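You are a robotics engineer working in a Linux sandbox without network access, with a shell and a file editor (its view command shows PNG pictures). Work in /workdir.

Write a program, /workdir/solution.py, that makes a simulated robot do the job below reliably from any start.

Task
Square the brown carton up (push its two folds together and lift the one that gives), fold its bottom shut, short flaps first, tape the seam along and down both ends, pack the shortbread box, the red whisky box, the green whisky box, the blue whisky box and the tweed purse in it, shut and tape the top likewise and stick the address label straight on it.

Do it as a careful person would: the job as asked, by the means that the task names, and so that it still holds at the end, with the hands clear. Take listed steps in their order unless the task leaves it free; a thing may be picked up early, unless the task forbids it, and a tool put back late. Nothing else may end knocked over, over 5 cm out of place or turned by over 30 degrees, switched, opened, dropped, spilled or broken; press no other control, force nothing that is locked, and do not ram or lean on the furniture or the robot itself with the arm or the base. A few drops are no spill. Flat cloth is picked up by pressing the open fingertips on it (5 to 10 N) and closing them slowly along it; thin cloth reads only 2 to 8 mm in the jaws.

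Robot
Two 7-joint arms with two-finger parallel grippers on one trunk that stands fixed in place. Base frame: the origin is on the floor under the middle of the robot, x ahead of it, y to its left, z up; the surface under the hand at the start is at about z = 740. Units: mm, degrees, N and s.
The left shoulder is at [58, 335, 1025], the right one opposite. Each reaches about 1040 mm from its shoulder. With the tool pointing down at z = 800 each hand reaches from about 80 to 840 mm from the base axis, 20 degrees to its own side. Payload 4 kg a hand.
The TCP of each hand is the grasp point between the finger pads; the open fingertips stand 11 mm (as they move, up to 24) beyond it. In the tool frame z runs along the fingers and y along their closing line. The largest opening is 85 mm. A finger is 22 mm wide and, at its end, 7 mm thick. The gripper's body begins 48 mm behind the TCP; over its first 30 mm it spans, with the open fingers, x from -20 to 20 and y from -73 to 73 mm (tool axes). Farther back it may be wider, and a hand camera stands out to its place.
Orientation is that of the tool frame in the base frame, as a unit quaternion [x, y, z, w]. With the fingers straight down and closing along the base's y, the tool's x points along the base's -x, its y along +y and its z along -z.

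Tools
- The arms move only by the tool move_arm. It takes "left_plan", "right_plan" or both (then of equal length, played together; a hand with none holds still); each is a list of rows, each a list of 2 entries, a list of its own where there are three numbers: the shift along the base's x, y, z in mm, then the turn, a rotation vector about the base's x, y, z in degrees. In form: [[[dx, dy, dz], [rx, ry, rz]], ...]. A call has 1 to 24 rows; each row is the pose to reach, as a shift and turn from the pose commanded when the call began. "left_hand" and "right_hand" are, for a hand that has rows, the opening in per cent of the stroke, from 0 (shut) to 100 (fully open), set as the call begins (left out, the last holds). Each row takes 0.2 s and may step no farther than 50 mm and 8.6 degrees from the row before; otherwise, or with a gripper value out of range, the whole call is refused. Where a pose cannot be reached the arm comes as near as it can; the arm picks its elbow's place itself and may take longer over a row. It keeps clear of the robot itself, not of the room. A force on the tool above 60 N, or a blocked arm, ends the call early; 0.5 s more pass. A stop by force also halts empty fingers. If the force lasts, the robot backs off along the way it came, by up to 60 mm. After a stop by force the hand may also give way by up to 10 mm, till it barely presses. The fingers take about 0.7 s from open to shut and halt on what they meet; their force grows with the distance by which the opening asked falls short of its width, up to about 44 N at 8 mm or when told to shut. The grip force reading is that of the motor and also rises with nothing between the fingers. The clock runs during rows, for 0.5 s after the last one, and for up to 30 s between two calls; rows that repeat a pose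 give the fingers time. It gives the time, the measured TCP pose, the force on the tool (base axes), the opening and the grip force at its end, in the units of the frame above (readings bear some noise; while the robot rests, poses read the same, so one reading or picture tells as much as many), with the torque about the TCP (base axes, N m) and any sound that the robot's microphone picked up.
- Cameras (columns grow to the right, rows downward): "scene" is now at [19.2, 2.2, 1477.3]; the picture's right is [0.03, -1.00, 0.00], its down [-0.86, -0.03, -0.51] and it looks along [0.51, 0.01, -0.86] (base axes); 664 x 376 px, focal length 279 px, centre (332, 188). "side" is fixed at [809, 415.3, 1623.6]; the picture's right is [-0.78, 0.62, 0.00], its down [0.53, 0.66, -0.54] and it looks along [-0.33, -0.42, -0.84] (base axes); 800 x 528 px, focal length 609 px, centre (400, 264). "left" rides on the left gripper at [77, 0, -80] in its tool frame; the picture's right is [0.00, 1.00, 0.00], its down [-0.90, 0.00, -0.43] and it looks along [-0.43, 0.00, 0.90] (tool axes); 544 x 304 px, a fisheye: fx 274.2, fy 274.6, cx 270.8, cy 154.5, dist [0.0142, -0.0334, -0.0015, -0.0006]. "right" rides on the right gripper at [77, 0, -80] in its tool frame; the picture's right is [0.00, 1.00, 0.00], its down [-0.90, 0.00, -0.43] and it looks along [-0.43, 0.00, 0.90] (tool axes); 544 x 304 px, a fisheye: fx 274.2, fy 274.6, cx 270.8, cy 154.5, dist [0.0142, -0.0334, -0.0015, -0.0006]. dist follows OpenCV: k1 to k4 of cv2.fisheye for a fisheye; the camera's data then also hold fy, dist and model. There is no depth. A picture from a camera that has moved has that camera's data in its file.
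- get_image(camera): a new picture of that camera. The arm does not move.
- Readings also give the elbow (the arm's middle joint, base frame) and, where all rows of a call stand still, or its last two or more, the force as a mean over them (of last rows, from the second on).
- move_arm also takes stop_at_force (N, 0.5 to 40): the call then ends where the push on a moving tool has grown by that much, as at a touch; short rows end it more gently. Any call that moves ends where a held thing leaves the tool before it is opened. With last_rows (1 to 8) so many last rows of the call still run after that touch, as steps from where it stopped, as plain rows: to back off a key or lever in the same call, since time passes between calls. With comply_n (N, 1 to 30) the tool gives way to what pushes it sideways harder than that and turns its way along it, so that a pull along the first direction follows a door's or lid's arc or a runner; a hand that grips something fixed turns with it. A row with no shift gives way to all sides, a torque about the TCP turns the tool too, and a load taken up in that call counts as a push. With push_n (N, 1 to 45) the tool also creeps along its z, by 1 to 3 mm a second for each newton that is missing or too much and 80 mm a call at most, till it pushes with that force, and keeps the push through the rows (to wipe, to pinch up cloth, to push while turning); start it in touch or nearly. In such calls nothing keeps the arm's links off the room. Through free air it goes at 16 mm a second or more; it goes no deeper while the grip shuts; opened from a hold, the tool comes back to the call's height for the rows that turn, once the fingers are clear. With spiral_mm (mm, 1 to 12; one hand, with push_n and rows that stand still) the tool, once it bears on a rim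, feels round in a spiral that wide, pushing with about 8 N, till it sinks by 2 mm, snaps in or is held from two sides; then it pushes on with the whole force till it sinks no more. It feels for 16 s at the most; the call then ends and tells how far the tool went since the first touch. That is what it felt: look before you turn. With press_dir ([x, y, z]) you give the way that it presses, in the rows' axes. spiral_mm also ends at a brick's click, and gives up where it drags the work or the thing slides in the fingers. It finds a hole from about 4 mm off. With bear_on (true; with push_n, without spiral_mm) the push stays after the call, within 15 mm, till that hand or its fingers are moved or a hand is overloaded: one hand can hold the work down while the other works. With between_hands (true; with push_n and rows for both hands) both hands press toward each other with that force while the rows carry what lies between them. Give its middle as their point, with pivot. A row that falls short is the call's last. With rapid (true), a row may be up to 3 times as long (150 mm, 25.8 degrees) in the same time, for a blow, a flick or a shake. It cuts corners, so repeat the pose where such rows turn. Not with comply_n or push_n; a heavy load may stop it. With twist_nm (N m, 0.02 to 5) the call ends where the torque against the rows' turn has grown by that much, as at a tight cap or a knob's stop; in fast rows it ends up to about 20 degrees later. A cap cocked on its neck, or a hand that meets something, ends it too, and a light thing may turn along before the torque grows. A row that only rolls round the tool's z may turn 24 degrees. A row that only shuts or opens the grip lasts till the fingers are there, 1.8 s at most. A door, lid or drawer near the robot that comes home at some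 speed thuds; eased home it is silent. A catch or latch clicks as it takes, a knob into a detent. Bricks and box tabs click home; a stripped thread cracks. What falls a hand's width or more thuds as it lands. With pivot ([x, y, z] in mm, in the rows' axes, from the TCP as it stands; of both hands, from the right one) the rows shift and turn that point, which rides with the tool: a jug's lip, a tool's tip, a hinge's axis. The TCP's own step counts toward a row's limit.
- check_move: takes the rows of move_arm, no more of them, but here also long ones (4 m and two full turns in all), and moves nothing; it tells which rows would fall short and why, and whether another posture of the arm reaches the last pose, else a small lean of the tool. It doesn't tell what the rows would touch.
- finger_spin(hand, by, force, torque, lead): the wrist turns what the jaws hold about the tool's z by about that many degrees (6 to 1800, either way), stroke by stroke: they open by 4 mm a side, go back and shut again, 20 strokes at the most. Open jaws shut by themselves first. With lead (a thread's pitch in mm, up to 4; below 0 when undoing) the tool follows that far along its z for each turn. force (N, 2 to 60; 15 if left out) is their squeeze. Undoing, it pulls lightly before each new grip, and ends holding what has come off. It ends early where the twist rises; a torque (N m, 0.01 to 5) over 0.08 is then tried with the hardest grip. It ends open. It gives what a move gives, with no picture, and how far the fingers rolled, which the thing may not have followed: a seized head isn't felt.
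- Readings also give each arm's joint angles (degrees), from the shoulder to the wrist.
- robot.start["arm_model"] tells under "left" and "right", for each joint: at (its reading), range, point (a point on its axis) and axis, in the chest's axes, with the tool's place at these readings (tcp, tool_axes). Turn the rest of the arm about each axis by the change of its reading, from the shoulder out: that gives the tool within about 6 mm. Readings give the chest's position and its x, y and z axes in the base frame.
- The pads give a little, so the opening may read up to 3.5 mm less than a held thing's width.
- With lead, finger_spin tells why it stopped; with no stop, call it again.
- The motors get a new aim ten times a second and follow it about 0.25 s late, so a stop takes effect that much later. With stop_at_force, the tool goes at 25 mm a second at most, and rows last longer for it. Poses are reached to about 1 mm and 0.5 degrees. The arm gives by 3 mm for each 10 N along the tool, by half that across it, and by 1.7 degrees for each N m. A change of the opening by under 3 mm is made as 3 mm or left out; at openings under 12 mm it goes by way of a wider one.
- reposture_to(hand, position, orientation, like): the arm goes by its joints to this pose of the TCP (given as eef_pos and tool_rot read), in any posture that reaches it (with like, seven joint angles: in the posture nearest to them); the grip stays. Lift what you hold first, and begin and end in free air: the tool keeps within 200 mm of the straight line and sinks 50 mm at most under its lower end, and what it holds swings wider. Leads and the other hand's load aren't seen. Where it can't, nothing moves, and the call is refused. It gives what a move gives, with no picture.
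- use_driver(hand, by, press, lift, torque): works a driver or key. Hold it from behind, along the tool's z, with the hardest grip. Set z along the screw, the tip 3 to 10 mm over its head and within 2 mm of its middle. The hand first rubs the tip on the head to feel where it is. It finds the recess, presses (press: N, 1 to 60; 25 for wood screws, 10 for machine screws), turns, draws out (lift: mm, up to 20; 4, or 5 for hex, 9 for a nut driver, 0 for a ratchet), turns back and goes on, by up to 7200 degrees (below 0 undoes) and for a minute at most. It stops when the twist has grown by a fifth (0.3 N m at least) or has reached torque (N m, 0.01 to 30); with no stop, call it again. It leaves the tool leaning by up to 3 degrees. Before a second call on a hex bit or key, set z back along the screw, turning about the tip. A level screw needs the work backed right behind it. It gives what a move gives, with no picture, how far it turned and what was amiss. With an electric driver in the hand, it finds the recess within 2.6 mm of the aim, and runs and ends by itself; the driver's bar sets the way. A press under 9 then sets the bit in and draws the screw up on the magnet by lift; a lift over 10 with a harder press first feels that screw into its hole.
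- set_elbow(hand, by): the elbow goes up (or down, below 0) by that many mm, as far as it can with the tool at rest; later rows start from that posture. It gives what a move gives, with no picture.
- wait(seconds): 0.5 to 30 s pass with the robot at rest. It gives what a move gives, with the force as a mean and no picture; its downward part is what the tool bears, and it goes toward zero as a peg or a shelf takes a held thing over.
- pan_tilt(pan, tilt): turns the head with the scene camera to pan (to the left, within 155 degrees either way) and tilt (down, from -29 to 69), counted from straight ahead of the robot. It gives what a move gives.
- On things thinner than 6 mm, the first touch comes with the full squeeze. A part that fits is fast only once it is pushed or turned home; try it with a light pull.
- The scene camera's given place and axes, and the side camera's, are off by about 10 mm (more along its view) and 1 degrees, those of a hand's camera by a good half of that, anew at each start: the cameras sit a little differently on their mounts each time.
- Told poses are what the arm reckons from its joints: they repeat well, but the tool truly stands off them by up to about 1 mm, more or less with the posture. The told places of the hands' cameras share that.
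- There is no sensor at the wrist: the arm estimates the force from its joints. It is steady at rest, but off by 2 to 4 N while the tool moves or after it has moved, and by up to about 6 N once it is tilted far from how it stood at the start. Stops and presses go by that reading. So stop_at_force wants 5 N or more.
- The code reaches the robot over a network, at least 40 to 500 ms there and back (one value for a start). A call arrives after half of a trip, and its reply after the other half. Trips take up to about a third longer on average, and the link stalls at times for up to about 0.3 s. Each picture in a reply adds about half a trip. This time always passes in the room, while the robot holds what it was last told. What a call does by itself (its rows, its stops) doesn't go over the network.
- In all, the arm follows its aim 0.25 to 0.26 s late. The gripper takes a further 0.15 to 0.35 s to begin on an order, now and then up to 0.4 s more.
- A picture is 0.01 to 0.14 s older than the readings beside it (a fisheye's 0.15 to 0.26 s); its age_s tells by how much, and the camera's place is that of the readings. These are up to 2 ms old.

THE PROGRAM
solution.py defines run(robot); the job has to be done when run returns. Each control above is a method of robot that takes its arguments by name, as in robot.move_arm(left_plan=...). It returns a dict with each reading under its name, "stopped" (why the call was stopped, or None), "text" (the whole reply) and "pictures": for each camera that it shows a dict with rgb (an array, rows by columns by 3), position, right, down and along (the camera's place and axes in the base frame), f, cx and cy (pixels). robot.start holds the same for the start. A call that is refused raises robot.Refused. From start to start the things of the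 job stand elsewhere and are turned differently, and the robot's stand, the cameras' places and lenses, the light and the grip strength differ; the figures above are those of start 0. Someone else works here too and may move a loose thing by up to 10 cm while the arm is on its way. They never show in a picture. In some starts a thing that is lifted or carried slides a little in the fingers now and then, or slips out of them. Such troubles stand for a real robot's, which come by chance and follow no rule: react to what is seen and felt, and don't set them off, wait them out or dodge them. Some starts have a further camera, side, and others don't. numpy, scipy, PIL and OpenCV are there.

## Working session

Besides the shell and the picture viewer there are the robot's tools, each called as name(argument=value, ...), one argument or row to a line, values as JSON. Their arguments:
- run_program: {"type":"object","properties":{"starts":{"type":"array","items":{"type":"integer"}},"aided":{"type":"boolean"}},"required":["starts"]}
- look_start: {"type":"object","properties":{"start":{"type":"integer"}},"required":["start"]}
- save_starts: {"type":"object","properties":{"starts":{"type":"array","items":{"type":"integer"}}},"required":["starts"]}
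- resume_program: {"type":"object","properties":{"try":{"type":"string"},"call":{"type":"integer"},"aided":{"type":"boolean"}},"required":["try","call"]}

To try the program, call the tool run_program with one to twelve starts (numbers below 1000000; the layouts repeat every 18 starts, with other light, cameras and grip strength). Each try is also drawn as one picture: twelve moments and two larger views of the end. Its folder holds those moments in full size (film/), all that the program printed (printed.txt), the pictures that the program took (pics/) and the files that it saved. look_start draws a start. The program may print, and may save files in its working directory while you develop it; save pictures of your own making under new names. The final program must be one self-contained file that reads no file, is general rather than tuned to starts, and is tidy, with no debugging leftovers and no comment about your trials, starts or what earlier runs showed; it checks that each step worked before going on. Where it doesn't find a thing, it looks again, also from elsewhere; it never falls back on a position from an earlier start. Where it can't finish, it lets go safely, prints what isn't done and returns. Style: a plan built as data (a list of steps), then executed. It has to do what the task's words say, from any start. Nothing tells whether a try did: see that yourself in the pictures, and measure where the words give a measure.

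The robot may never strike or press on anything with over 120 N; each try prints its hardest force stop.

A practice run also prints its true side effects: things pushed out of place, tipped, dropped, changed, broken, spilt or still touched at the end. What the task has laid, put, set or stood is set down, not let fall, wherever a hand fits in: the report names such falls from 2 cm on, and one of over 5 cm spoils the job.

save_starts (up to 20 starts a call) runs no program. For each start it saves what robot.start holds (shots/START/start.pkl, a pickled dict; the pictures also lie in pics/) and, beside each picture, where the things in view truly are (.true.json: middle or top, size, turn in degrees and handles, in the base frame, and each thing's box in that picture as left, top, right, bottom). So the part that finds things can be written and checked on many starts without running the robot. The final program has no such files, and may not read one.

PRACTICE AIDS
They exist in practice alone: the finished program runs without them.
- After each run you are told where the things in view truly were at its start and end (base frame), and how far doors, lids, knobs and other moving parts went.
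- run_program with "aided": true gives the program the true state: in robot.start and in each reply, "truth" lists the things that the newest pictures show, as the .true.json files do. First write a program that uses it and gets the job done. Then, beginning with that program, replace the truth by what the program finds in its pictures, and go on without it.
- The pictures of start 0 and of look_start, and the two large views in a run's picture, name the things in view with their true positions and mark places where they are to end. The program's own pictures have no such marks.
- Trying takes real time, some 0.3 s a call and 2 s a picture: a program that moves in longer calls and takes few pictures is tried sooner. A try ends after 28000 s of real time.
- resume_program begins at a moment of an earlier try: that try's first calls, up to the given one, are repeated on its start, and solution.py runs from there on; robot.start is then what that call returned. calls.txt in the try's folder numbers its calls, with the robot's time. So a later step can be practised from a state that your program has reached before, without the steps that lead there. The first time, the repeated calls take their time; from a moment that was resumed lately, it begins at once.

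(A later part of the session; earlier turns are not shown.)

```bash
cd /workdir && cat src/a_core.py
```

```text
import re
from itertools import product

import cv2
import numpy as np
from scipy import ndimage, optimize
from scipy.spatial.transform import Rotation

X, Y, Z = np.eye(3)
HANDS = ("left", "right")
CAMERAS = ("scene", *HANDS)
SIDE = {"left": 1, "right": -1}
TABLE = 740.0
FURNITURE = [  # corners, counted from the table's front edge: depth, to the left, height
    ((0, -1200, -100), (900, 1200, 0)), ((690, -1200, 0), (900, 1200, 1200)),  # table and wall
    ((372, -400, 460), (900, -95, 580)), ((535, -180, 350), (900, 140, 410)),  # wall lamps
    ((425, 440, 0), (900, 1200, 275)), ((255, 400, 0), (900, 1200, 80)),  # other people's work
    ((255, 620, 0), (900, 1200, 220)), ((40, -1200, 0), (340, -400, 50)),
    ((175, -1200, 0), (340, -408, 148)), ((80, -1200, 0), (900, -660, 340))]
LONG, SHORT, FLAP, CARD = 220.0, 150.0, 75.0, 3.0  # the carton, inside its walls
HALF = np.array([LONG / 2 + CARD, SHORT / 2 + CARD, 50.5])
GOODS = {"shortbread box": (110, 55, 36), "red whisky box": (110, 36, 36), "green whisky box": (110, 36, 36),
         "blue whisky box": (110, 36, 36), "tweed purse": (90, 56, 24)}


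class Trouble(Exception):
    """A step did not work out."""


class Moved(Trouble):
    """A thing is no longer where the hands were about to take it."""


# ---------------------------------------------------------------- geometry

def vec(*v):
    return np.array(v, float)


def norm(v):
    return np.linalg.norm(v, axis=-1)


def unit(v):
    return v / norm(v)[..., None]


def sin(deg):
    return np.sin(np.radians(deg))


def cos(deg):
    return np.cos(np.radians(deg))


def wrap(deg, period=360):
    return (deg + period / 2) % period - period / 2


def turn(axis, deg):
    return Rotation.from_rotvec(unit(axis) * np.radians(deg)).as_matrix()


def axes(z, x):
    """Axes with this z, and with x as near to the given x as may be."""
    z = unit(z)
    x = unit(x - z * (x @ z))
    return np.c_[x, np.cross(z, x), z]


def pose(p=(0, 0, 0), rot=np.eye(3)):
    out = np.eye(4)
    out[:3, :3], out[:3, 3] = rot, p
    return out


def flat_pose(x, y, yaw, z=TABLE):
    return pose((x, y, z), turn(Z, yaw))


def yaw_of(frame):
    return np.degrees(np.arctan2(frame[1, 0], frame[0, 0]))


def shifted(frame, by):
    return pose(by) @ frame


def at(frame, points):
    return np.asarray(points, float) @ frame[:3, :3].T + frame[:3, 3]


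def inv(frame):
    return np.linalg.inv(frame)


def difference(a, b):
    """Shift (mm) and rotation vector (degrees) that lead from pose a to pose b."""
    spin = Rotation.from_matrix(b[:3, :3] @ a[:3, :3].T).as_rotvec()
    return b[:3, 3] - a[:3, 3], np.degrees(spin)


def between(a, b, part):
    shift, spin = difference(a, b)
    rot = Rotation.from_rotvec(np.radians(spin) * part).as_matrix()
    return pose(a[:3, 3] + shift * part, rot @ a[:3, :3])


def subdivide(paths, step, degrees):
    """Cuts paths of equal length into rows that stay in step with one another."""
    rows = [[] for _ in paths]
    for i in range(1, len(paths[0])):
        legs = [difference(p[i - 1], p[i]) for p in paths]
        n = max(1, *(int(np.ceil(max(norm(s) / step, norm(r) / degrees) - 1e-6)) for s, r in legs))
        for out, p in zip(rows, paths):
            out += [between(p[i - 1], p[i], (j + 1) / n) for j in range(n)]
    return rows


def tip_reach(width):
    """How far the fingertips stand beyond the TCP at this opening."""
    return 23.5 - 0.92 * (56.9 - np.sqrt(57.15 ** 2 - (width / 2 - 5) ** 2))


def tip_pose(point, rot, width=0):
    """The tool's pose with the middle between its fingertips at this point."""
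    return pose(point - rot[:, 2] * tip_reach(width), rot)


def viewpoint(eye, target, up):
    """The tool's pose in which its camera looks from eye at target."""
    along = unit(target - eye)
    return pose(eye, axes(along, np.cross(along, up))) @ inv(pose((77, 0, -80), axes(vec(-0.43, 0, 0.9), Y)))


# ---------------------------------------------------------------- arm model

LOW = vec(-175, -126, -175, 12, -175, -117, -175)
HIGH = vec(175, 126, 175, 145, 175, 117, 175)
SENSE = {"left": vec(-1, 1, 1, 1, 1, 1, 1), "right": vec(1, 1, -1, 1, -1, 1, -1)}
SHOULDER = {"left": vec(60, 330, 1025), "right": vec(60, -330, 1025)}
UPPER_ARM, FOREARM, HAND = 420.8, 314.4, 309.5
FLANGE = np.diag([-1.0, -1.0, 1.0])
HAND_BALLS = np.array([  # x, y, z and radius in the tool frame
    (0, 30, 0, 22), (0, -30, 0, 22), (0, 48, -55, 26), (0, -48, -55, 26), (0, 0, -85, 42),
    (78, 0, -97, 26), (-36, 0, -103, 26), (55, 22, -155, 34), (55, -22, -155, 34),
    (0, 0, -135, 42), (0, 0, -190, 46), (0, 0, -250, 48)], float)


def joint_turn(angle, about_y):
    c, s, o, i = np.cos(angle), np.sin(angle), 0 * angle, 0 * angle + 1
    terms = [c, o, s, o, i, o, -s, o, c] if about_y else [c, -s, o, s, c, o, o, o, i]
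    return np.stack(terms, -1).reshape(np.shape(angle) + (3, 3))


def forward(hand, q):
    """TCP, tool axes, elbow, wrist and joint axes for any array of postures."""
    angle = np.radians(q) * SENSE[hand]
    rot, links, joint_axes = np.eye(3), [], []
    for j in range(7):
        rot = rot @ joint_turn(angle[..., j], j % 2)
        links.append(rot[..., 2])
        joint_axes.append(rot[..., 1 if j % 2 else 2] * SENSE[hand][j])
    elbow = SHOULDER[hand] + UPPER_ARM * links[1]
    wrist = elbow + FOREARM * links[3]
    return wrist + HAND * links[6], rot @ FLANGE, elbow, wrist, np.stack(joint_axes, -2)


def tool_at(hand, q):
    return pose(*forward(hand, q)[:2])


def postures(hand, goal, step=6):
    """All postures within the joint ranges that give this pose, one per step of the elbow."""
    span = goal[:3, 3] - HAND * goal[:3, 2] - SHOULDER[hand]
    d = norm(span)
    bend = (d * d - UPPER_ARM ** 2 - FOREARM ** 2) / (2 * UPPER_ARM * FOREARM)
    if abs(bend) > 1:
        return np.zeros((0, 7))
    swing = np.radians(np.arange(-180, 180, step))[:, None]
    ring = axes(span, Z + 1e-6 * X)
    along = (UPPER_ARM ** 2 + d * d - FOREARM ** 2) / (2 * d)
    out = np.sqrt(UPPER_ARM ** 2 - along ** 2) * (np.cos(swing) * ring[:, 0] + np.sin(swing) * ring[:, 1])
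    upper = (along * ring[:, 2] + out) / UPPER_ARM
    fore = (span - upper * UPPER_ARM) / FOREARM
    q4 = np.full(len(upper), np.arccos(bend))
    q2, q1 = np.arccos(np.clip(upper[:, 2], -1, 1)), np.arctan2(upper[:, 1], upper[:, 0])
    rot = joint_turn(q1, 0) @ joint_turn(q2, 1)
    local = np.einsum("nji,nj->ni", rot, fore)
    q3 = np.arctan2(local[:, 1], local[:, 0])
    rest = (rot @ joint_turn(q3, 0) @ joint_turn(q4, 1)).transpose(0, 2, 1) @ goal[:3, :3] @ FLANGE
    found = []
    for s in (1, -1):
        q5 = np.arctan2(s * rest[:, 1, 2], s * rest[:, 0, 2])
        q6 = s * np.arccos(np.clip(rest[:, 2, 2], -1, 1))
        q7 = np.arctan2(s * rest[:, 2, 1], -s * rest[:, 2, 0])
        found.append(np.degrees(np.stack([q1, q2, q3, q4, q5, q6, q7], -1)) * SENSE[hand])
    q = np.concatenate(found)
    return q[joint_margin(q) >= 0]


def follow(hand, q, rows):
    """The postures through which rows take the arm, and by how much it misses them."""
    track, miss = [q], np.zeros(q.shape[:-1])
    for row in rows:
        for _ in range(3):
            tcp, rot, elbow, wrist, joint_axes = forward(hand, q)
            pivots = np.stack([SHOULDER[hand] + 0 * elbow] * 3 + [elbow] * 2 + [wrist] * 2, -2)
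            jac = np.concatenate([np.cross(joint_axes, tcp[..., None, :] - pivots) / 300, joint_axes], -1)
            spin = np.cross(np.swapaxes(rot, -1, -2), row[:3, :3].T).sum(-2) / 2
            error = np.concatenate([(row[:3, 3] - tcp) / 300, spin], -1)
            gram = np.swapaxes(jac, -1, -2) @ jac + 1e-3 * np.eye(6)
            q = q + np.degrees(jac @ np.linalg.solve(gram, error[..., None]))[..., 0]
        track.append(q)
        miss = np.maximum(miss, 300 * norm(error))
    return np.array(track), miss


def joint_margin(q):
    return np.minimum(q - LOW, HIGH - q).min(-1)


def arm_balls(hand, q, load=()):
    """Balls that cover the links (the first ten), the hand and what it holds."""
    tcp, rot, elbow, wrist, _ = forward(hand, q)
    links = [SHOULDER[hand] + (elbow - SHOULDER[hand]) * f for f in (0.35, 0.55, 0.75, 1)]
    links += [elbow + (wrist - elbow) * f for f in (0.22, 0.42, 0.62, 0.8, 1)] + [wrist + 55 * rot[..., 2]]
    carried = np.vstack([HAND_BALLS, *load])
    held = tcp[..., None, :] + carried[:, :3] @ np.swapaxes(rot, -1, -2)
    radii = np.r_[55, 55, 58, 68, 52, 48, 48, 50, 60, 48, carried[:, 3]]
    return np.concatenate([np.stack(links, -2), held], -2), radii


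def block(frame, low, high):
    """An obstacle: the space between two corners given in a frame."""
    low, high = vec(*low), vec(*high)
    return inv(frame @ pose((low + high) / 2)), (high - low) / 2


def distance_to(blocks, points):
    least = np.full(points.shape[:-1], 1e3)
    for into, half in blocks:
        d = np.abs(at(into, points)) - half
        least = np.minimum(least, norm(np.maximum(d, 0)) + np.minimum(d.max(-1), 0))
    return least


OWN_BODY = [block(pose(), (-60, -45, 700), (45, 45, 1420)), block(pose(), (-70, -100, 1420), (70, 100, 1560)),
            block(pose(), (-200, -420, 600), (140, 420, 745))]
OUT_OF_BOUNDS = [block(pose(), (150, -1200, 600), (1200, 1200, TABLE + 40)),
                 block(pose(), (800, -1200, 1250), (1200, 1200, 2000)),
                 block(pose(), (-900, -1200, 1650), (1200, 1200, 2400))]


# ---------------------------------------------------------------- moving the arms

class Arms:
    """Moves the arms to absolute poses, in postures that keep clear of the obstacles."""

    def __init__(self, robot):
        self.robot, self.state = robot, robot.start
        self.aim = {h: self.tool(h) for h in HANDS}
        self.load = {h: [] for h in HANDS}  # balls that cover what a hand holds
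        self.random = np.random.default_rng(0)

    def tool(self, hand):
        return pose(self.state[hand + "_eef_pos"], Rotation.from_quat(self.state[hand + "_tool_rot"]).as_matrix())

    def joints(self, hand):
        return vec(*self.state[hand + "_joint angles"])

    def force(self, hand):
        return vec(*self.state[hand + "_ft_force"])

    def width(self, hand):
        return self.state[hand + "_grip_width"]

    def wait(self, seconds):
        self.state = self.robot.wait(seconds=seconds)

    def grip(self, **widths):
        self.move(**{h: self.aim[h] for h in widths}, **{h + "_width": w for h, w in widths.items()}, hold=3)

    def move(self, left=None, right=None, left_width=None, right_width=None, step=40, degrees=7, hold=0,
             may_stop=False, **options):
        """Runs through the given poses. Returns why it stopped, which is trouble unless may_stop."""
        goals = {h: g if isinstance(g, list) else [g] for h, g in zip(HANDS, (left, right)) if g is not None}
        rows = subdivide([[self.aim[h], *g] for h, g in goals.items()], step, degrees)
        rows = {h: r + r[-1:] * hold for h, r in zip(goals, rows)}
        grips = {h + "_hand": float(np.clip(w / 0.85, 0, 100))
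                 for h, w in zip(HANDS, (left_width, right_width)) if w is not None}
        stopped = None
        while not stopped and all(rows.values()):
            plans = {h + "_plan": [[v.tolist() for v in difference(self.aim[h], row)] for row in r[:24]]
                     for h, r in rows.items()}
            self.state = self.robot.move_arm(**plans, **grips, **options)
            stopped, done, grips = self.state["stopped"], 24, {}
            self.report()
            for h, r in rows.items():
                self.aim[h] = r[:24][-1]
                off = norm(self.aim[h][:3, 3] - self.tool(h)[:3, 3])
                if off > 15 and not stopped and "push_n" not in options:
                    stopped = f"the {h} hand fell short"
                if stopped or "push_n" in options or (off > 2 and norm(self.force(h)) < 5):
                    self.aim[h] = self.tool(h)
            if stopped and "left the tool" in stopped and not any(self.load[h] for h in rows):
                stopped, done = None, max(1, int(re.search(r"row (\d+)", self.state["text"]).group(1)) - 1)
                done = min(done, len(next(iter(rows.values()))))
                rest = subdivide([[self.aim[h], *r[done:]] for h, r in rows.items()], 49, 8.4)
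                rows, done = dict(zip(rows, rest)), 0
            rows = {h: r[done:] for h, r in rows.items()}
        if stopped and not may_stop:
            raise Trouble(stopped)
        return stopped

    def report(self):
        pass

    def clearance(self, hand, q, links_only=False, other_arm=True):
        """The least gap between the arm in these postures and anything else."""
        centres, radii = arm_balls(hand, q, self.load[hand])
        other = HANDS[hand == "left"]
        blocks = OWN_BODY + [block(pose(SHOULDER[other]), (-45, -45, -290), (45, 45, 45))] + self.obstacles()
        if links_only:
            centres, radii = centres[..., :10, :], radii[:10]
        else:
            blocks += OUT_OF_BOUNDS
        gap = (distance_to(blocks, centres) - radii).min(-1)
        own_base = [block(pose(SHOULDER[hand]), (-45, -45, -290), (45, 45, 45))]
        gap = np.minimum(gap, (distance_to(own_base, centres[..., 6:, :]) - radii[6:]).min(-1))
        if other_arm:
            theirs, their_radii = arm_balls(other, self.joints(other), self.load[other])
            squares = (centres ** 2).sum(-1)[..., None] - 2 * centres @ theirs.T + (theirs ** 2).sum(-1)
            gap = np.minimum(gap, (np.sqrt(np.abs(squares)) - their_radii - radii[:, None]).min((-1, -2)))
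        return gap

    def rate(self, hand, path, push=None, lane=()):
        """Postures to begin a path in, the best first, and their costs; under 100 is sound.

        At the path's end the arm is to be strong along push, and to leave the blocks of lane free."""
        q = postures(hand, path[0])
        if not len(q):
            return q, np.array([1e4])
        track, miss = follow(hand, q, subdivide([path], 45, 9)[0])
        _, rot, elbow, _, joint_axes = forward(hand, track)
        outward = SIDE[hand] * elbow[..., 1]
        cost = 0.25 * np.maximum(0, 24 - joint_margin(track).min(0)) ** 2 + 10 * np.maximum(0, miss - 1)
        cost += 0.08 * np.maximum(0, 35 - self.clearance(hand, track, True, False).min(0)) ** 2
        cost += 0.1 * np.maximum(0, 330 - outward).max(0) + 0.02 * np.maximum(0, outward - 450).max(0)
        cost += 0.05 * np.maximum(0, 1150 - elbow[..., 2]).max(0) + 0.1 * np.maximum(0, -elbow[..., 0]).max(0)
        cost += 0.5 * np.maximum(0, np.abs(np.diff(track, axis=0)).max((0, 2), initial=0) - 12)
        if lane:
            centres, radii = arm_balls(hand, track[-1])
            cost += 0.05 * np.maximum(0, 50 - (distance_to(lane, centres) - radii)[:, :10].min(1)) ** 2
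        if push is not None:
            lever = np.abs(np.cross(joint_axes[-1, :, 4:6], (HAND + 24) * rot[-1, :, None, :, 2]) @ push).max(-1)
            cost += 3 * np.maximum(0, 50 - 9000 / lever)
        order = np.argsort(cost + 0.15 * np.abs(q - self.joints(hand)).max(1))
        return q[order], cost[order]

    def route(self, hand, goal):
        """Postures that lead to the goal by straight joint moves which keep clear, or None."""
        ends = np.array([self.joints(hand), goal])
        end_gaps = self.clearance(hand, ends)

        def free(a, b):
            q = np.linspace(a, b, int(np.abs(a - b).max() / 6) + 4)[1:-1]
            need = np.minimum(22, (end_gaps - 4 + 0.6 * np.abs(q[..., None, :] - ends).max(-1)).min(-1))
            return (self.clearance(hand, q) >= need).all(0)

        if free(ends[0], ends[1]):
            return [goal]
        ready = vec(-10, 10, -10 * SIDE[hand], 105, 0, 62, 0)
        trees = [[[q]] for q in ends]
        for spread in (8, 12, 20, 20, 30, 30, 40, 40, 50, 50) * 2:
            seeds = [np.array([branch[-1] for branch in tree]) for tree in trees]
            a, b = (s[self.random.integers(len(s), size=150)] for s in seeds)
            via = a + (b - a) * self.random.uniform(-0.2, 1.2, (150, 1)).clip(0, 1)
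            via += (ready - via) * self.random.random((150, 1)) ** 2 * (1, 1, 1, 1, 1, 1, 0)
            via = np.clip(via + self.random.normal(0, spread, via.shape), LOW + 10, HIGH - 10)
            via = via[self.clearance(hand, via) > 25]
            if not len(via):
                continue
            nearest = [norm(via[:, None] - s).argmin(1) for s in seeds]
            linked = [free(s[n], via) for s, n in zip(seeds, nearest)]
            ways = [trees[0][nearest[0][i]] + [via[i]] + trees[1][nearest[1][i]][::-1]
                    for i in np.flatnonzero(linked[0] & linked[1])]
            if ways:
                way = min(ways, key=lambda w: norm(np.diff(w, axis=0)).sum())
                for i in range(len(way) - 2, 0, -1):
                    if free(way[i - 1], way[i + 1]):
                        del way[i]
                return way[1:]
            for tree, near, ok in zip(trees, nearest, linked):
                tree += [tree[near[i]] + [via[i]] for i in np.flatnonzero(ok)]
        return None

    def reposture(self, hand, q, goal=None, splits=2):
        """A straight joint move, cut into pieces along which the tool stays near a straight line."""
        start = self.joints(hand)
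        tcp = forward(hand, np.linspace(start, q, 15))[0]
        bow = norm(tcp - np.linspace(tcp[0], tcp[-1], 15)).max()
        if bow < 150 and tcp[:, 2].min() > min(tcp[0, 2], tcp[-1, 2]) - 30:
            end = tool_at(hand, q) if goal is None else goal
            try:
                self.state = self.robot.reposture_to(hand=hand, position=end[:3, 3].tolist(), like=q.tolist(),
                                                     orientation=Rotation.from_matrix(end[:3, :3]).as_quat().tolist())
            except self.robot.Refused:
                splits -= 1
            else:
                self.report()
                self.aim[hand] = self.tool(hand)
                if self.state["stopped"]:
                    raise Trouble(self.state["stopped"])
                if np.abs(self.joints(hand) - q).max() > 6: print("LIKE", self.robot.n, np.round(self.joints(hand) - q))
                return np.abs(self.joints(hand) - q).max() < 12
        return splits >= 0 and self.reposture(hand, start + 0.45 * (q - start), None, splits) \
            and self.reposture(hand, q, goal, splits)

    def travel(self, hand, *path, then=(), **needs):
        """Goes to the first pose of a path, in a posture from which the rest of it can be followed."""
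        q, cost = self.rate(hand, list(path), **needs)
        if len(then) and len(q):
            cost = cost + 0.4 * np.abs(q - then).max(1)
            q, cost = q[np.argsort(cost)], np.sort(cost)
        for goal in list(q[cost < min(cost[0] + 40, 500)][:3]) * 2 if len(q) else ():
            legs = self.route(hand, goal)
            if legs and all(self.reposture(hand, via) for via in legs[:-1]) and self.reposture(hand, goal, path[0]):
                return
        raise Trouble(f"the {hand} arm finds no way")

    def travel_both(self, paths):
        q = self.rate("left", paths["left"])[0][:1]
        if (self.clearance("left", q) < np.minimum(10, self.clearance("left", q, other_arm=False))).any():
            self.park("right")
        for h in HANDS:
            self.travel(h, *paths[h])

    def park(self, *hands):
        for h in hands:
            rest = pose((330, SIDE[h] * 400, 1080), axes(-Z, -X))
            if norm(self.tool(h)[:3, 3] - rest[:3, 3]) > 20:
                self.travel(h, rest)
```

```bash
cd /workdir && sed -n 1,380p src/c_job.py
```

```text
# ---------------------------------------------------------------- the job

def touching(point, rot, towards, width=0):
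    """The tool's pose with the fingertip edge that leads in a direction at this point."""
    lead = 11 * np.clip(30 * rot[:, 0] @ towards, -1, 1)
    return tip_pose(point - rot[:, 0] * lead, rot, width)


def raised(frame, by):
    return shifted(frame, Z * by)


class Job(Senses):

    def fixed_blocks(self):
        leaflets = block(self.room @ pose((492, 0, 0), turn(Y, 20)), (0, -1200, 0), (300, 1200, 288))
        return [block(self.room, low, high) for low, high in FURNITURE] + [leaflets]

    def label_blocks(self):
        return [block(self.label, (-57, -38, -5), (57, 38, 0)), block(self.label, (-35, -50, -75), (85, 50, -62)),
                block(self.label, (-28, -23, -75), (57, 23, 0))]

    def loose_blocks(self):
        blocks = [block(place, -vec(*GOODS[name]) / 2, vec(*GOODS[name]) / 2) for name, place in self.things.items()]
        if self.label is not None:
            blocks += self.label_blocks()
        if self.gun is not None and self.in_hand is None:
            blocks += gun_blocks(self.gun)
        return blocks

    def carton_blocks(self):
        if self.carton is None:
            return []
        low, high = self.extent()
        spread = Y * FLAP * sin(max(0, -self.flaps[1][1]))
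        return [block(self.carton, low, high), block(self.carton, HALF * (-1, -1, 1) - spread, high + spread)]

    def obstacles(self):
        return self.fixed_blocks() + self.loose_blocks() + self.carton_blocks()

    def clearance(self, hand, q, links_only=False, other_arm=True):
        """Also keeps a held gun from lying level, as it may then droop in the fingers."""
        gap = super().clearance(hand, q, links_only, other_arm)
        if hand == "right" and self.in_hand is not None and not links_only:
            gap = np.minimum(gap, 115 - 150 * np.abs(forward(hand, q)[1][..., 2, :] @ self.in_hand[2, :3]))
        return gap

    def extent(self):
        heights = [CARD + FLAP * cos(np.clip(min(angles), 0, 90)) - CARD * (min(angles) <= 0) for angles in self.flaps]
        return -HALF - Z * heights[0], HALF + Z * heights[1]

    def awkwardness(self, paths, avoid=()):
        """The cost of paths for the arms, with that of coming near things or each other, or at first near avoid."""
        balls = np.vstack([HAND_BALLS[2:], (0, 0, -HAND, 60)])
        centres = [np.array([at(p, balls[:, :3]) for p in path]) for path in paths.values()]
        gap = min((distance_to(self.fixed_blocks() + self.loose_blocks(), c) - balls[:, 3]).min() for c in centres)
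        gap = min(gap, (distance_to(avoid, centres[0][:2]) - balls[:, 3]).min())
        if len(centres) == 2:
            apart = norm(centres[0][:, :, None] - centres[1][:, None]) - balls[:, 3] - balls[:, 3:]
            gap = min(gap, apart.min() - 10)
        return sum(self.rate(h, path)[1][0] for h, path in paths.items()) + 0.5 * max(0, 10 - gap) ** 2

    def easiest(self, paths_of, *choices, avoid=()):
        """The combination of choices whose paths suit the arms best."""
        return min(product(*choices), key=lambda c: self.awkwardness(paths_of(*c), avoid))

    def both(self, path_of, **options):
        return self.move(**{h: path_of(h) for h in HANDS}, **options)

    def squeeze(self, left, right, force):
        self.move(left, right, step=50, degrees=8.5, push_n=force, between_hands=True)

    # ------------------------------------------------------------ squaring up

    def flat_room(self, flat):
        """How much room the flat carton and a finger at each fold have at this place."""
        blocks = self.loose_blocks()
        rim = [(s, t, 10) for s in np.linspace(-110, 260, 13) for t in np.linspace(-125, 125, 9)]
        folds = at(flat, [(-135, 0, 10), (285, 0, 10)])
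        return min(distance_to(blocks, folds).min() - 16, distance_to(blocks, at(flat, rim)).min() + 10,
                   at(inv(self.room), folds)[:, 0].min() - 90, 600 - folds[:, 0].max(),
                   20 - abs(wrap(yaw_of(flat) + 90)))

    def slide_way(self, start, goal):
        """Poses for the middle of the flat carton that swerve round the loose things."""
        rim = [(s, t, 0) for s in np.linspace(-185, 185, 13) for t in np.linspace(-125, 125, 9)]

        def way(swerve):
            return [shifted(between(start, goal, f), swerve * min(1, 4 * f, 4 - 4 * f)) for f in np.linspace(0, 1, 25)]

        def cost(swerve):
            points = np.array([at(p, rim) for p in way(swerve)])
            gaps = np.minimum(distance_to(self.loose_blocks(), points), 490 - at(inv(self.room), points)[..., 0])
            return (np.maximum(0, 15 - gaps.min(1)) ** 2).sum() + norm(swerve)

        return way(min(vec(*product(range(-100, 101, 20), range(-100, 101, 20), [0])), key=cost))

    def lay_flat(self):
        """Slides the flat carton under two fingertips till its folds lie left and right, and free."""
        self.find_flat()
        goal = max((self.room @ flat_pose(*p, 0) for p in product(range(140, 221, 20), range(0, 91, 10), (-98, -90, -82))),
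                   key=self.flat_room)
        centre = pose((SHORT / 2, 0, 10))
        for _ in range(7):
            if self.flat_room(self.flat) >= min(0, self.flat_room(goal) - 8):
                return
            start, angle = self.flat @ centre, wrap(yaw_of(goal) - yaw_of(self.flat))
            pieces = int(abs(angle) // 50 + 1)
            frames = [p @ inv(start) for p in self.slide_way(start, goal @ centre)[:24 // pieces + 1]]
            rot = turn(Z, -angle / pieces / 2) @ axes(-Z, -X)
            rows = {h: [f @ tip_pose(start[:3, 3] + rot[:, 1] * SIDE[h] * 100, rot) for f in frames] for h in HANDS}
            self.grip(left=0, right=0)
            self.travel_both({h: [raised(rows[h][0], 100), *rows[h][::4]] for h in HANDS})
            self.find_flat(within=20)
            self.both(lambda h: raised(rows[h][0], 4), step=20)
            self.both(lambda h: [rows[h][0]] * 5 + rows[h], step=12, push_n=8, press_dir=[0, 0, -1])
            self.both(lambda h: raised(self.aim[h], 150), step=25)
            self.flat = frames[-1] @ self.flat
            self.find_flat()
        raise Trouble("the flat carton does not slide")

    def square_up(self):
        a, b = self.flat[:3, 0], self.flat[:3, 1]
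        middle = self.flat[:3, 3].copy()

        def stop(s, lean, height=0.8):
            return touching(middle + a * s + Z * (height + 22 * sin(lean)), turn(b, -lean) @ axes(-Z, -a), a, 10)

        def lifter(s, height, lean=0):
            return touching(middle + a * s + Z * height, turn(b, lean) @ axes(-Z, a), -a, 10)

        def arc(angle):
            return lifter(LONG / 2 + SHORT * cos(angle) + CARD * sin(angle), SHORT * sin(angle) - 5)

        def catch(angle, sink=0, back=0):
            z, y = -cos(60) * a - sin(60) * Z, -sin(60) * a + cos(60) * Z
            corner = middle + a * (LONG / 2 + (SHORT - sink) * cos(angle)) + Z * (CARD + (SHORT - sink) * sin(angle))
            corner += CARD * (Z + a * np.tan(np.radians(90 - max(angle, 80) / 2)))
            tips = corner - 20 * (a / np.tan(np.radians(max(angle, 60))) + Z) + 20 * y
            return pose(tips - z * 22 + (a + Z) * 0.7 * back, axes(z, b))

        self.grip(left=34, right=34)
        self.travel("left", stop(-117, 6, 90), stop(-117, 6), push=a)
        self.travel("right", lifter(266, 90, -4), lifter(266, 1, -4), push=a)
        self.find_flat(within=5)
        self.move(stop(-117, 6, 10), lifter(266, 10, -4))
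        self.move([stop(-117, 6), stop(-106, 6)], [lifter(266, 1, -4), lifter(256, 1, -4)], step=5)
        for force, rise, inward, n in ((42, 12, 0, 8), (22, 35, 6, 8), (6, 6, 2, 4)):
            rows = [shifted(self.aim["right"], (Z * rise - a * inward) * (i + 1) / n) for i in range(n)]
            self.squeeze([self.aim["left"]] * n, rows, force)
        middle += a * ((at(self.tool("left"), (-11, 0, 23.5)) - middle) @ a + 111)
        angles = range(30, 86, 5)
        self.move([stop(-111 - 2 * sin(t), np.clip(t - 40, 6, 30)) for t in angles], [arc(t) for t in angles],
                  step=20, hold=12)
        self.move(right=[arc(t) for t in range(80, 19, -10)] + [lifter(265, 80)], step=25)
        self.move([stop(-122, 30), stop(-114, 30)], [lifter(265, 140), lifter(265, 200)], right_width=40, step=20)
        self.travel("right", catch(28, 0, 70), catch(90), catch(131))
        self.move(right=[catch(28, 0, 25), catch(28)], step=12)
        self.move(right=[catch(t, 2 * np.clip((t - 60) / 30, 0, 1)) for t in range(30, 97, 6)], step=20)
        self.move(right=catch(96, 2), hold=5, push_n=20, press_dir=[0, 0, -1], bear_on=True)
        sink = catch(96)[2, 3] - self.tool("right")[2, 3] + 5
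        self.move(left=stop(-124, 30), step=4)
        self.move(left=[stop(-140, 30, 45), stop(-250, 30, 200)])
        self.aim["right"] = raised(self.tool("right"), -5)
        self.move(right=[catch(t, sink * np.clip((126 - t) / 20, 0, 1)) for t in range(102, 133, 6)], step=20)
        self.wait(8)
        self.move(right=[catch(t, sink * np.clip((126 - t) / 20, 0, 0.6)) for t in range(126, 89, -6)], step=20)
        self.move(right=catch(90, 0, 70), step=15)
        self.carton = pose(middle + Z * HALF[1], axes(b, a))

    # ------------------------------------------------------------ carrying the carton between both hands

    def resting(self, frame, lift=0):
        """The carton's pose at the height at which it stands on the table."""
        low, high = self.extent()
        down = frame[2, :3]
        out = frame.copy()
        out[2, 3] = TABLE + lift - np.minimum(down * low, down * high).sum()
        return out

    def carry(self, spot, roll, swivel, leans, phases, rise):
        """Rolls and swivels the carton on to a spot, held by the walls that face left and right."""
        start = self.carton
        k = np.argmax(np.abs((turn(Z, swivel / 2) @ start[:3, :3])[1, :2]))
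        across = start[:3, k] * np.sign(start[1, k])
        frames = [self.resting(pose(start[:3, 3] + f * (spot - start[:3, 3]),
                                    turn(Z, swivel * f) @ turn(across, roll * f) @ start[:3, :3]), 10)
                  for f in np.linspace(0, 1, 16)]
        end = self.resting(frames[-1])

        def held(h, slant, frame, gap=0):
            out, down = SIDE[h] * across, turn(across, slant[1] * (np.sign(roll) or SIDE[h])) @ -Z
            rot = axes(-out * cos(slant[0]) + down * sin(slant[0]), -down)
            point = start[:3, 3] + turn(across, -roll) @ Z * rise + out * (HALF[k] + gap)
            return frame @ inv(start) @ touching(point, rot, -out, 85)

        def way(h, *slant):
            return [raised(held(h, slant, start, 40), 40), held(h, slant, start, 40),
                    *[held(h, slant, f) for f in frames[::3]],
                    held(h, slant, end, 25), raised(held(h, slant, end, 40), 40)]

        slants = {h: self.easiest(lambda *slant: {h: way(h, *slant)}, leans, phases) for h in HANDS}
        path = {h: way(h, *slants[h]) for h in HANDS}
        self.grip(left=85, right=85)
        self.travel_both(path)
        self.find_carton(within=12)
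        self.both(lambda h: path[h][1])
        self.both(lambda h: held(h, slants[h], start), step=10)
        self.squeeze([self.aim["left"]] * 5, [self.aim["right"]] * 5, 15)
        gap = {h: (self.tool(h) - held(h, slants[h], start))[:3, 3] @ across * SIDE[h] for h in HANDS}
        self.squeeze(*[[held(h, slants[h], f, gap[h]) for f in frames] for h in HANDS], 15)
        self.squeeze(*[[raised(self.aim[h], -d) for d in (3, 6, 8, 10, 11)] for h in HANDS], 12)
        self.both(lambda h: held(h, slants[h], end, gap[h] + 25), step=8)
        self.both(lambda h: path[h][-1])
        self.carton = end @ inv(start) @ shifted(start, across * (gap["left"] - gap["right"]) / 2)

    def work_spot(self):
        """A spot in easy reach of both hands, away from the loose things."""
        spots = at(self.room, list(product(range(140, 231, 10), range(-70, 101, 10), [20])))
        merit = np.minimum(distance_to(self.loose_blocks(), spots), 205) - 0.15 * np.abs(spots[:, 1])
        return spots[np.argmax(merit - 0.3 * np.maximum(0, np.abs(spots[:, 0] - 470) - 20))]

    def roll_over(self, angle, leans, phases, rise=0):
        self.find_carton()
        across = self.carton[:3, np.argmax(np.abs(self.carton[1, :2]))]
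        self.carry(self.work_spot(), angle, np.degrees(np.arctan(across[0] / across[1])), leans, phases, rise)

    def place_for_tape(self, leans, rise):
        """Swivels the carton to the place where the gun has the most room."""
        self.find_carton()
        height = self.top()[2, 3] - TABLE
        corners = np.concatenate([at(inv(into), edge_points(half, 15)[0]) for into, half in self.loose_blocks()])

        def room(place):
            top = self.room @ flat_pose(*place, height)
            crowding = max(0, 20 - distance_to([block(top, (-113, -78, -300), (113, 78, 0))], corners).min())
            elbow_room = (norm(at(top, (-85, 0, 0))[:2] - SHOULDER["left"][:2]) - 265) / 2
            return min(25, elbow_room, self.taping_room(top)) - crowding ** 2 / 15 - abs(top[1, 3]) / 30 - abs(place[2]) / 15

        places = sorted(product((135, 175), (-30, 30, 90, 150), (-18, -3, 12)), key=room)[-3:]
        place = max(((max(135, d + i), y + j, yaw + k) for d, y, yaw in places
                     for i, j, k in product((-20, 0, 20), (-25, 0, 25), (-8, 0, 8))), key=room)
        print("place", place, round(room(place)))
        self.swivel_to(self.room @ flat_pose(*place), leans, rise)

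    def place_for_label(self):
        self.find_carton()
        self.swivel_to(flat_pose(*at(self.room, (np.clip(500 - self.room[0, 3], 160, 250), 200, 0))[:2], -45), (50, 65), 10)

    def swivel_to(self, goal, leans, rise):
        while True:
            angle = wrap(yaw_of(goal) - yaw_of(self.carton), 180)
            self.carry(goal[:3, 3], 0, angle / (abs(angle) // 62 + 1), leans, (-15, 0, 15), rise)
            if abs(angle) < 62:
                return
            self.find_carton()

    # ------------------------------------------------------------ flaps

    def flap_path(self, h, long, out, lean, sway, angles, lever=52):
        """Poses that take shut fingers to a flap (2), push it through angles (13) and leave it (6).

        A flap stands upright at 0 degrees and is shut at 90."""
        top, face = self.top(), np.sign(angles[-1])
        hinge = top[:3, 3] + out * (SHORT if long else LONG) / 2 - Z * (CARD if long else 6.5)
        side = np.cross(Z, out)
        side *= np.sign(side @ (SHOULDER[h] - hinge))
        rot = axes(-out * sin(lean) - side * sin(sway) - Z * cos(lean), out)

        def on_flap(angle):
            along, normal = Z * cos(angle) - out * sin(angle), face * (out * cos(angle) + Z * sin(angle))
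            bulk = 11 * abs(rot[:, 0] @ normal) + 7 * abs(rot[:, 1] @ normal)
            return tip_pose(hinge + along * max(lever, angle / 2.4) + normal * (CARD * (face > 0) + bulk), rot)

        ready = shifted(on_flap(0), face * out * (20 + FLAP * abs(sin(angles[0]))))
        back = [on_flap(t) for t in np.linspace(angles[-1], angles[-1] - face * 65, 5)]
        return [raised(ready, 97 - lever), ready, *[on_flap(t) for t in np.linspace(0, angles[-1], 13)],
                *back, raised(back[-1], top[2, 3] + 125 - back[-1][2, 3])]

    def bend(self, long, angles, hold):
        """Pushes a pair of flaps through these angles, one with each hand."""
        self.find_carton()
        top = self.top()

        def paths(sign, lean_left, lean_right, sway):
            return {h: self.flap_path(h, long, top[:3, int(long)] * sign * SIDE[h], lean, sway, angles)
                    for h, lean in zip(HANDS, (lean_left, lean_right))}

        sideways = top[1, int(long)]
        if abs(sideways) > 0.7:
            rows = paths(*self.easiest(paths, [np.sign(sideways)], (20, 30), (20, 30), (0, 12)))
        else:
            rows = paths(*self.easiest(paths, (1, -1), (0, 12, 24), (0, 12, 24), (0, 12)))
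        self.grip(left=0, right=0)
        self.travel_both(rows)
        self.find_carton(within=8)
        self.both(lambda h: rows[h][1:15], step=15)
        self.wait(hold)
        self.both(lambda h: rows[h][15:], step=20)

    def best_flap_path(self, h, long, out, angles, aside=(0, 0, 0)):
        def paths(slant):
            return {h: [shifted(p, aside) for p in self.flap_path(h, long, out, *slant, angles, 55)]}

        return paths(*self.easiest(paths, ((24, 0), (24, 12), (30, 0), (30, 12), (18, 22))))[h]

    def shut_top(self):
        """The goods keep the short flaps from being creased hard, so a hand holds them till a long one does."""
        self.find_carton()
        top = self.top()
        b = top[:3, 1]
        rot = axes(-Z * cos(8) - b * sin(8), b)

        def span(a, angle, back=0):
            pad = a * (LONG / 2 - 63 * sin(angle) + CARD * cos(angle)) + Z * (63 * cos(angle) - 4)
            return touching(top[:3, 3] + pad + a * (back - 42.5) + b * 25, rot, -Z, 85)

        def shorts(a):
            return ([raised(span(a, 0, 20), 40), span(a, 0, 20), *[span(a, t) for t in np.linspace(0, 95, 13)]],
                    self.best_flap_path("right", False, -a, (0, 99), -20 * b))

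        left, short = min(shorts(top[:3, 0]), shorts(-top[:3, 0]),
                          key=lambda pair: self.awkwardness({h: path[:15] for h, path in zip(HANDS, pair)}))
        first = self.best_flap_path("right", True, -b, (-30, 90))
        second = self.best_flap_path("left", True, b, (-30, 92))
        self.grip(left=85, right=0)
        self.travel_both({"left": left, "right": short})
        self.find_carton(within=8)
        self.move(left[1:], short[1:15], step=15)
        self.move(right=short[15:], step=20)
        self.travel("right", *first)
        self.move(right=first[1:11], step=15)
        self.move(left=raised(left[-1], 130), step=20)
        self.move(right=first[11:15], step=15)
        self.grip(left=0)
        self.move(right=self.aim["right"], hold=5, push_n=15, press_dir=[0, 0, -1], bear_on=True)
        self.travel("left", *second)
        self.move(left=second[1:15], step=15)
        self.move(left=self.aim["left"], hold=5, push_n=13, press_dir=[0, 0, -1])
        self.wait(8)
        self.move(second[15:], first[15:], step=20)

    # ------------------------------------------------------------ taping

    def taping_room(self, top):
        """How much room the right arm and the gun have, at the least, while taping a carton at this place."""
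        path = [over_seam(top, *p) @ GUN_GRIP for p in tape_way(top)]
        q = postures("right", path[0], 12)
        if not len(q):
            return -1e3
        track, miss = follow("right", q, subdivide([path], 70, 15)[0])
        centres, radii = arm_balls("right", track, [gun_balls(GUN_GRIP)[2:]])
        shoulder = block(pose(SHOULDER["left"]), (-60, -90, -290), (120, 150, 100))
        gap = (distance_to(OWN_BODY + self.fixed_blocks() + [shoulder], centres) - radii).min((0, 2))
        return (np.minimum(gap, 4 * joint_margin(track).min(0) - 10) - 5 * np.maximum(0, miss - 3)).max()

    def take_gun(self):
        if self.load["right"]:
            return
        self.find_gun()
        taping = self.rate("right", [over_seam(self.top(), *p) @ GUN_GRIP for p in tape_way(self.top())])[0]
        self.grip(right=42)
        self.travel("right", raised(self.gun @ GUN_GRIP, 90), *self.gun_lift(GUN_GRIP), then=taping[:1])
        self.find_gun(within=25)
        grasp = self.gun @ GUN_GRIP
        self.move(right=[raised(grasp, 60), grasp], step=20)
        self.grip(right=0)
        if abs(self.width("right") - 22) > 4:
            self.grip(right=50)
            raise Trouble("the fingers have missed the gun's handle")
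        self.in_hand = GUN_GRIP
        self.load["right"] = [gun_balls(self.in_hand)]
        self.move(right=self.gun_lift(GUN_GRIP), step=14, degrees=5)

    def gun_lift(self, grip):
        """The hand's way up. Held level the gun would droop, so its head stays on the table till it hangs."""
        free = self.room @ flat_pose(min(300, (inv(self.room) @ self.label)[0, 3] - 135), -335, 0, 0)
        way = []
```

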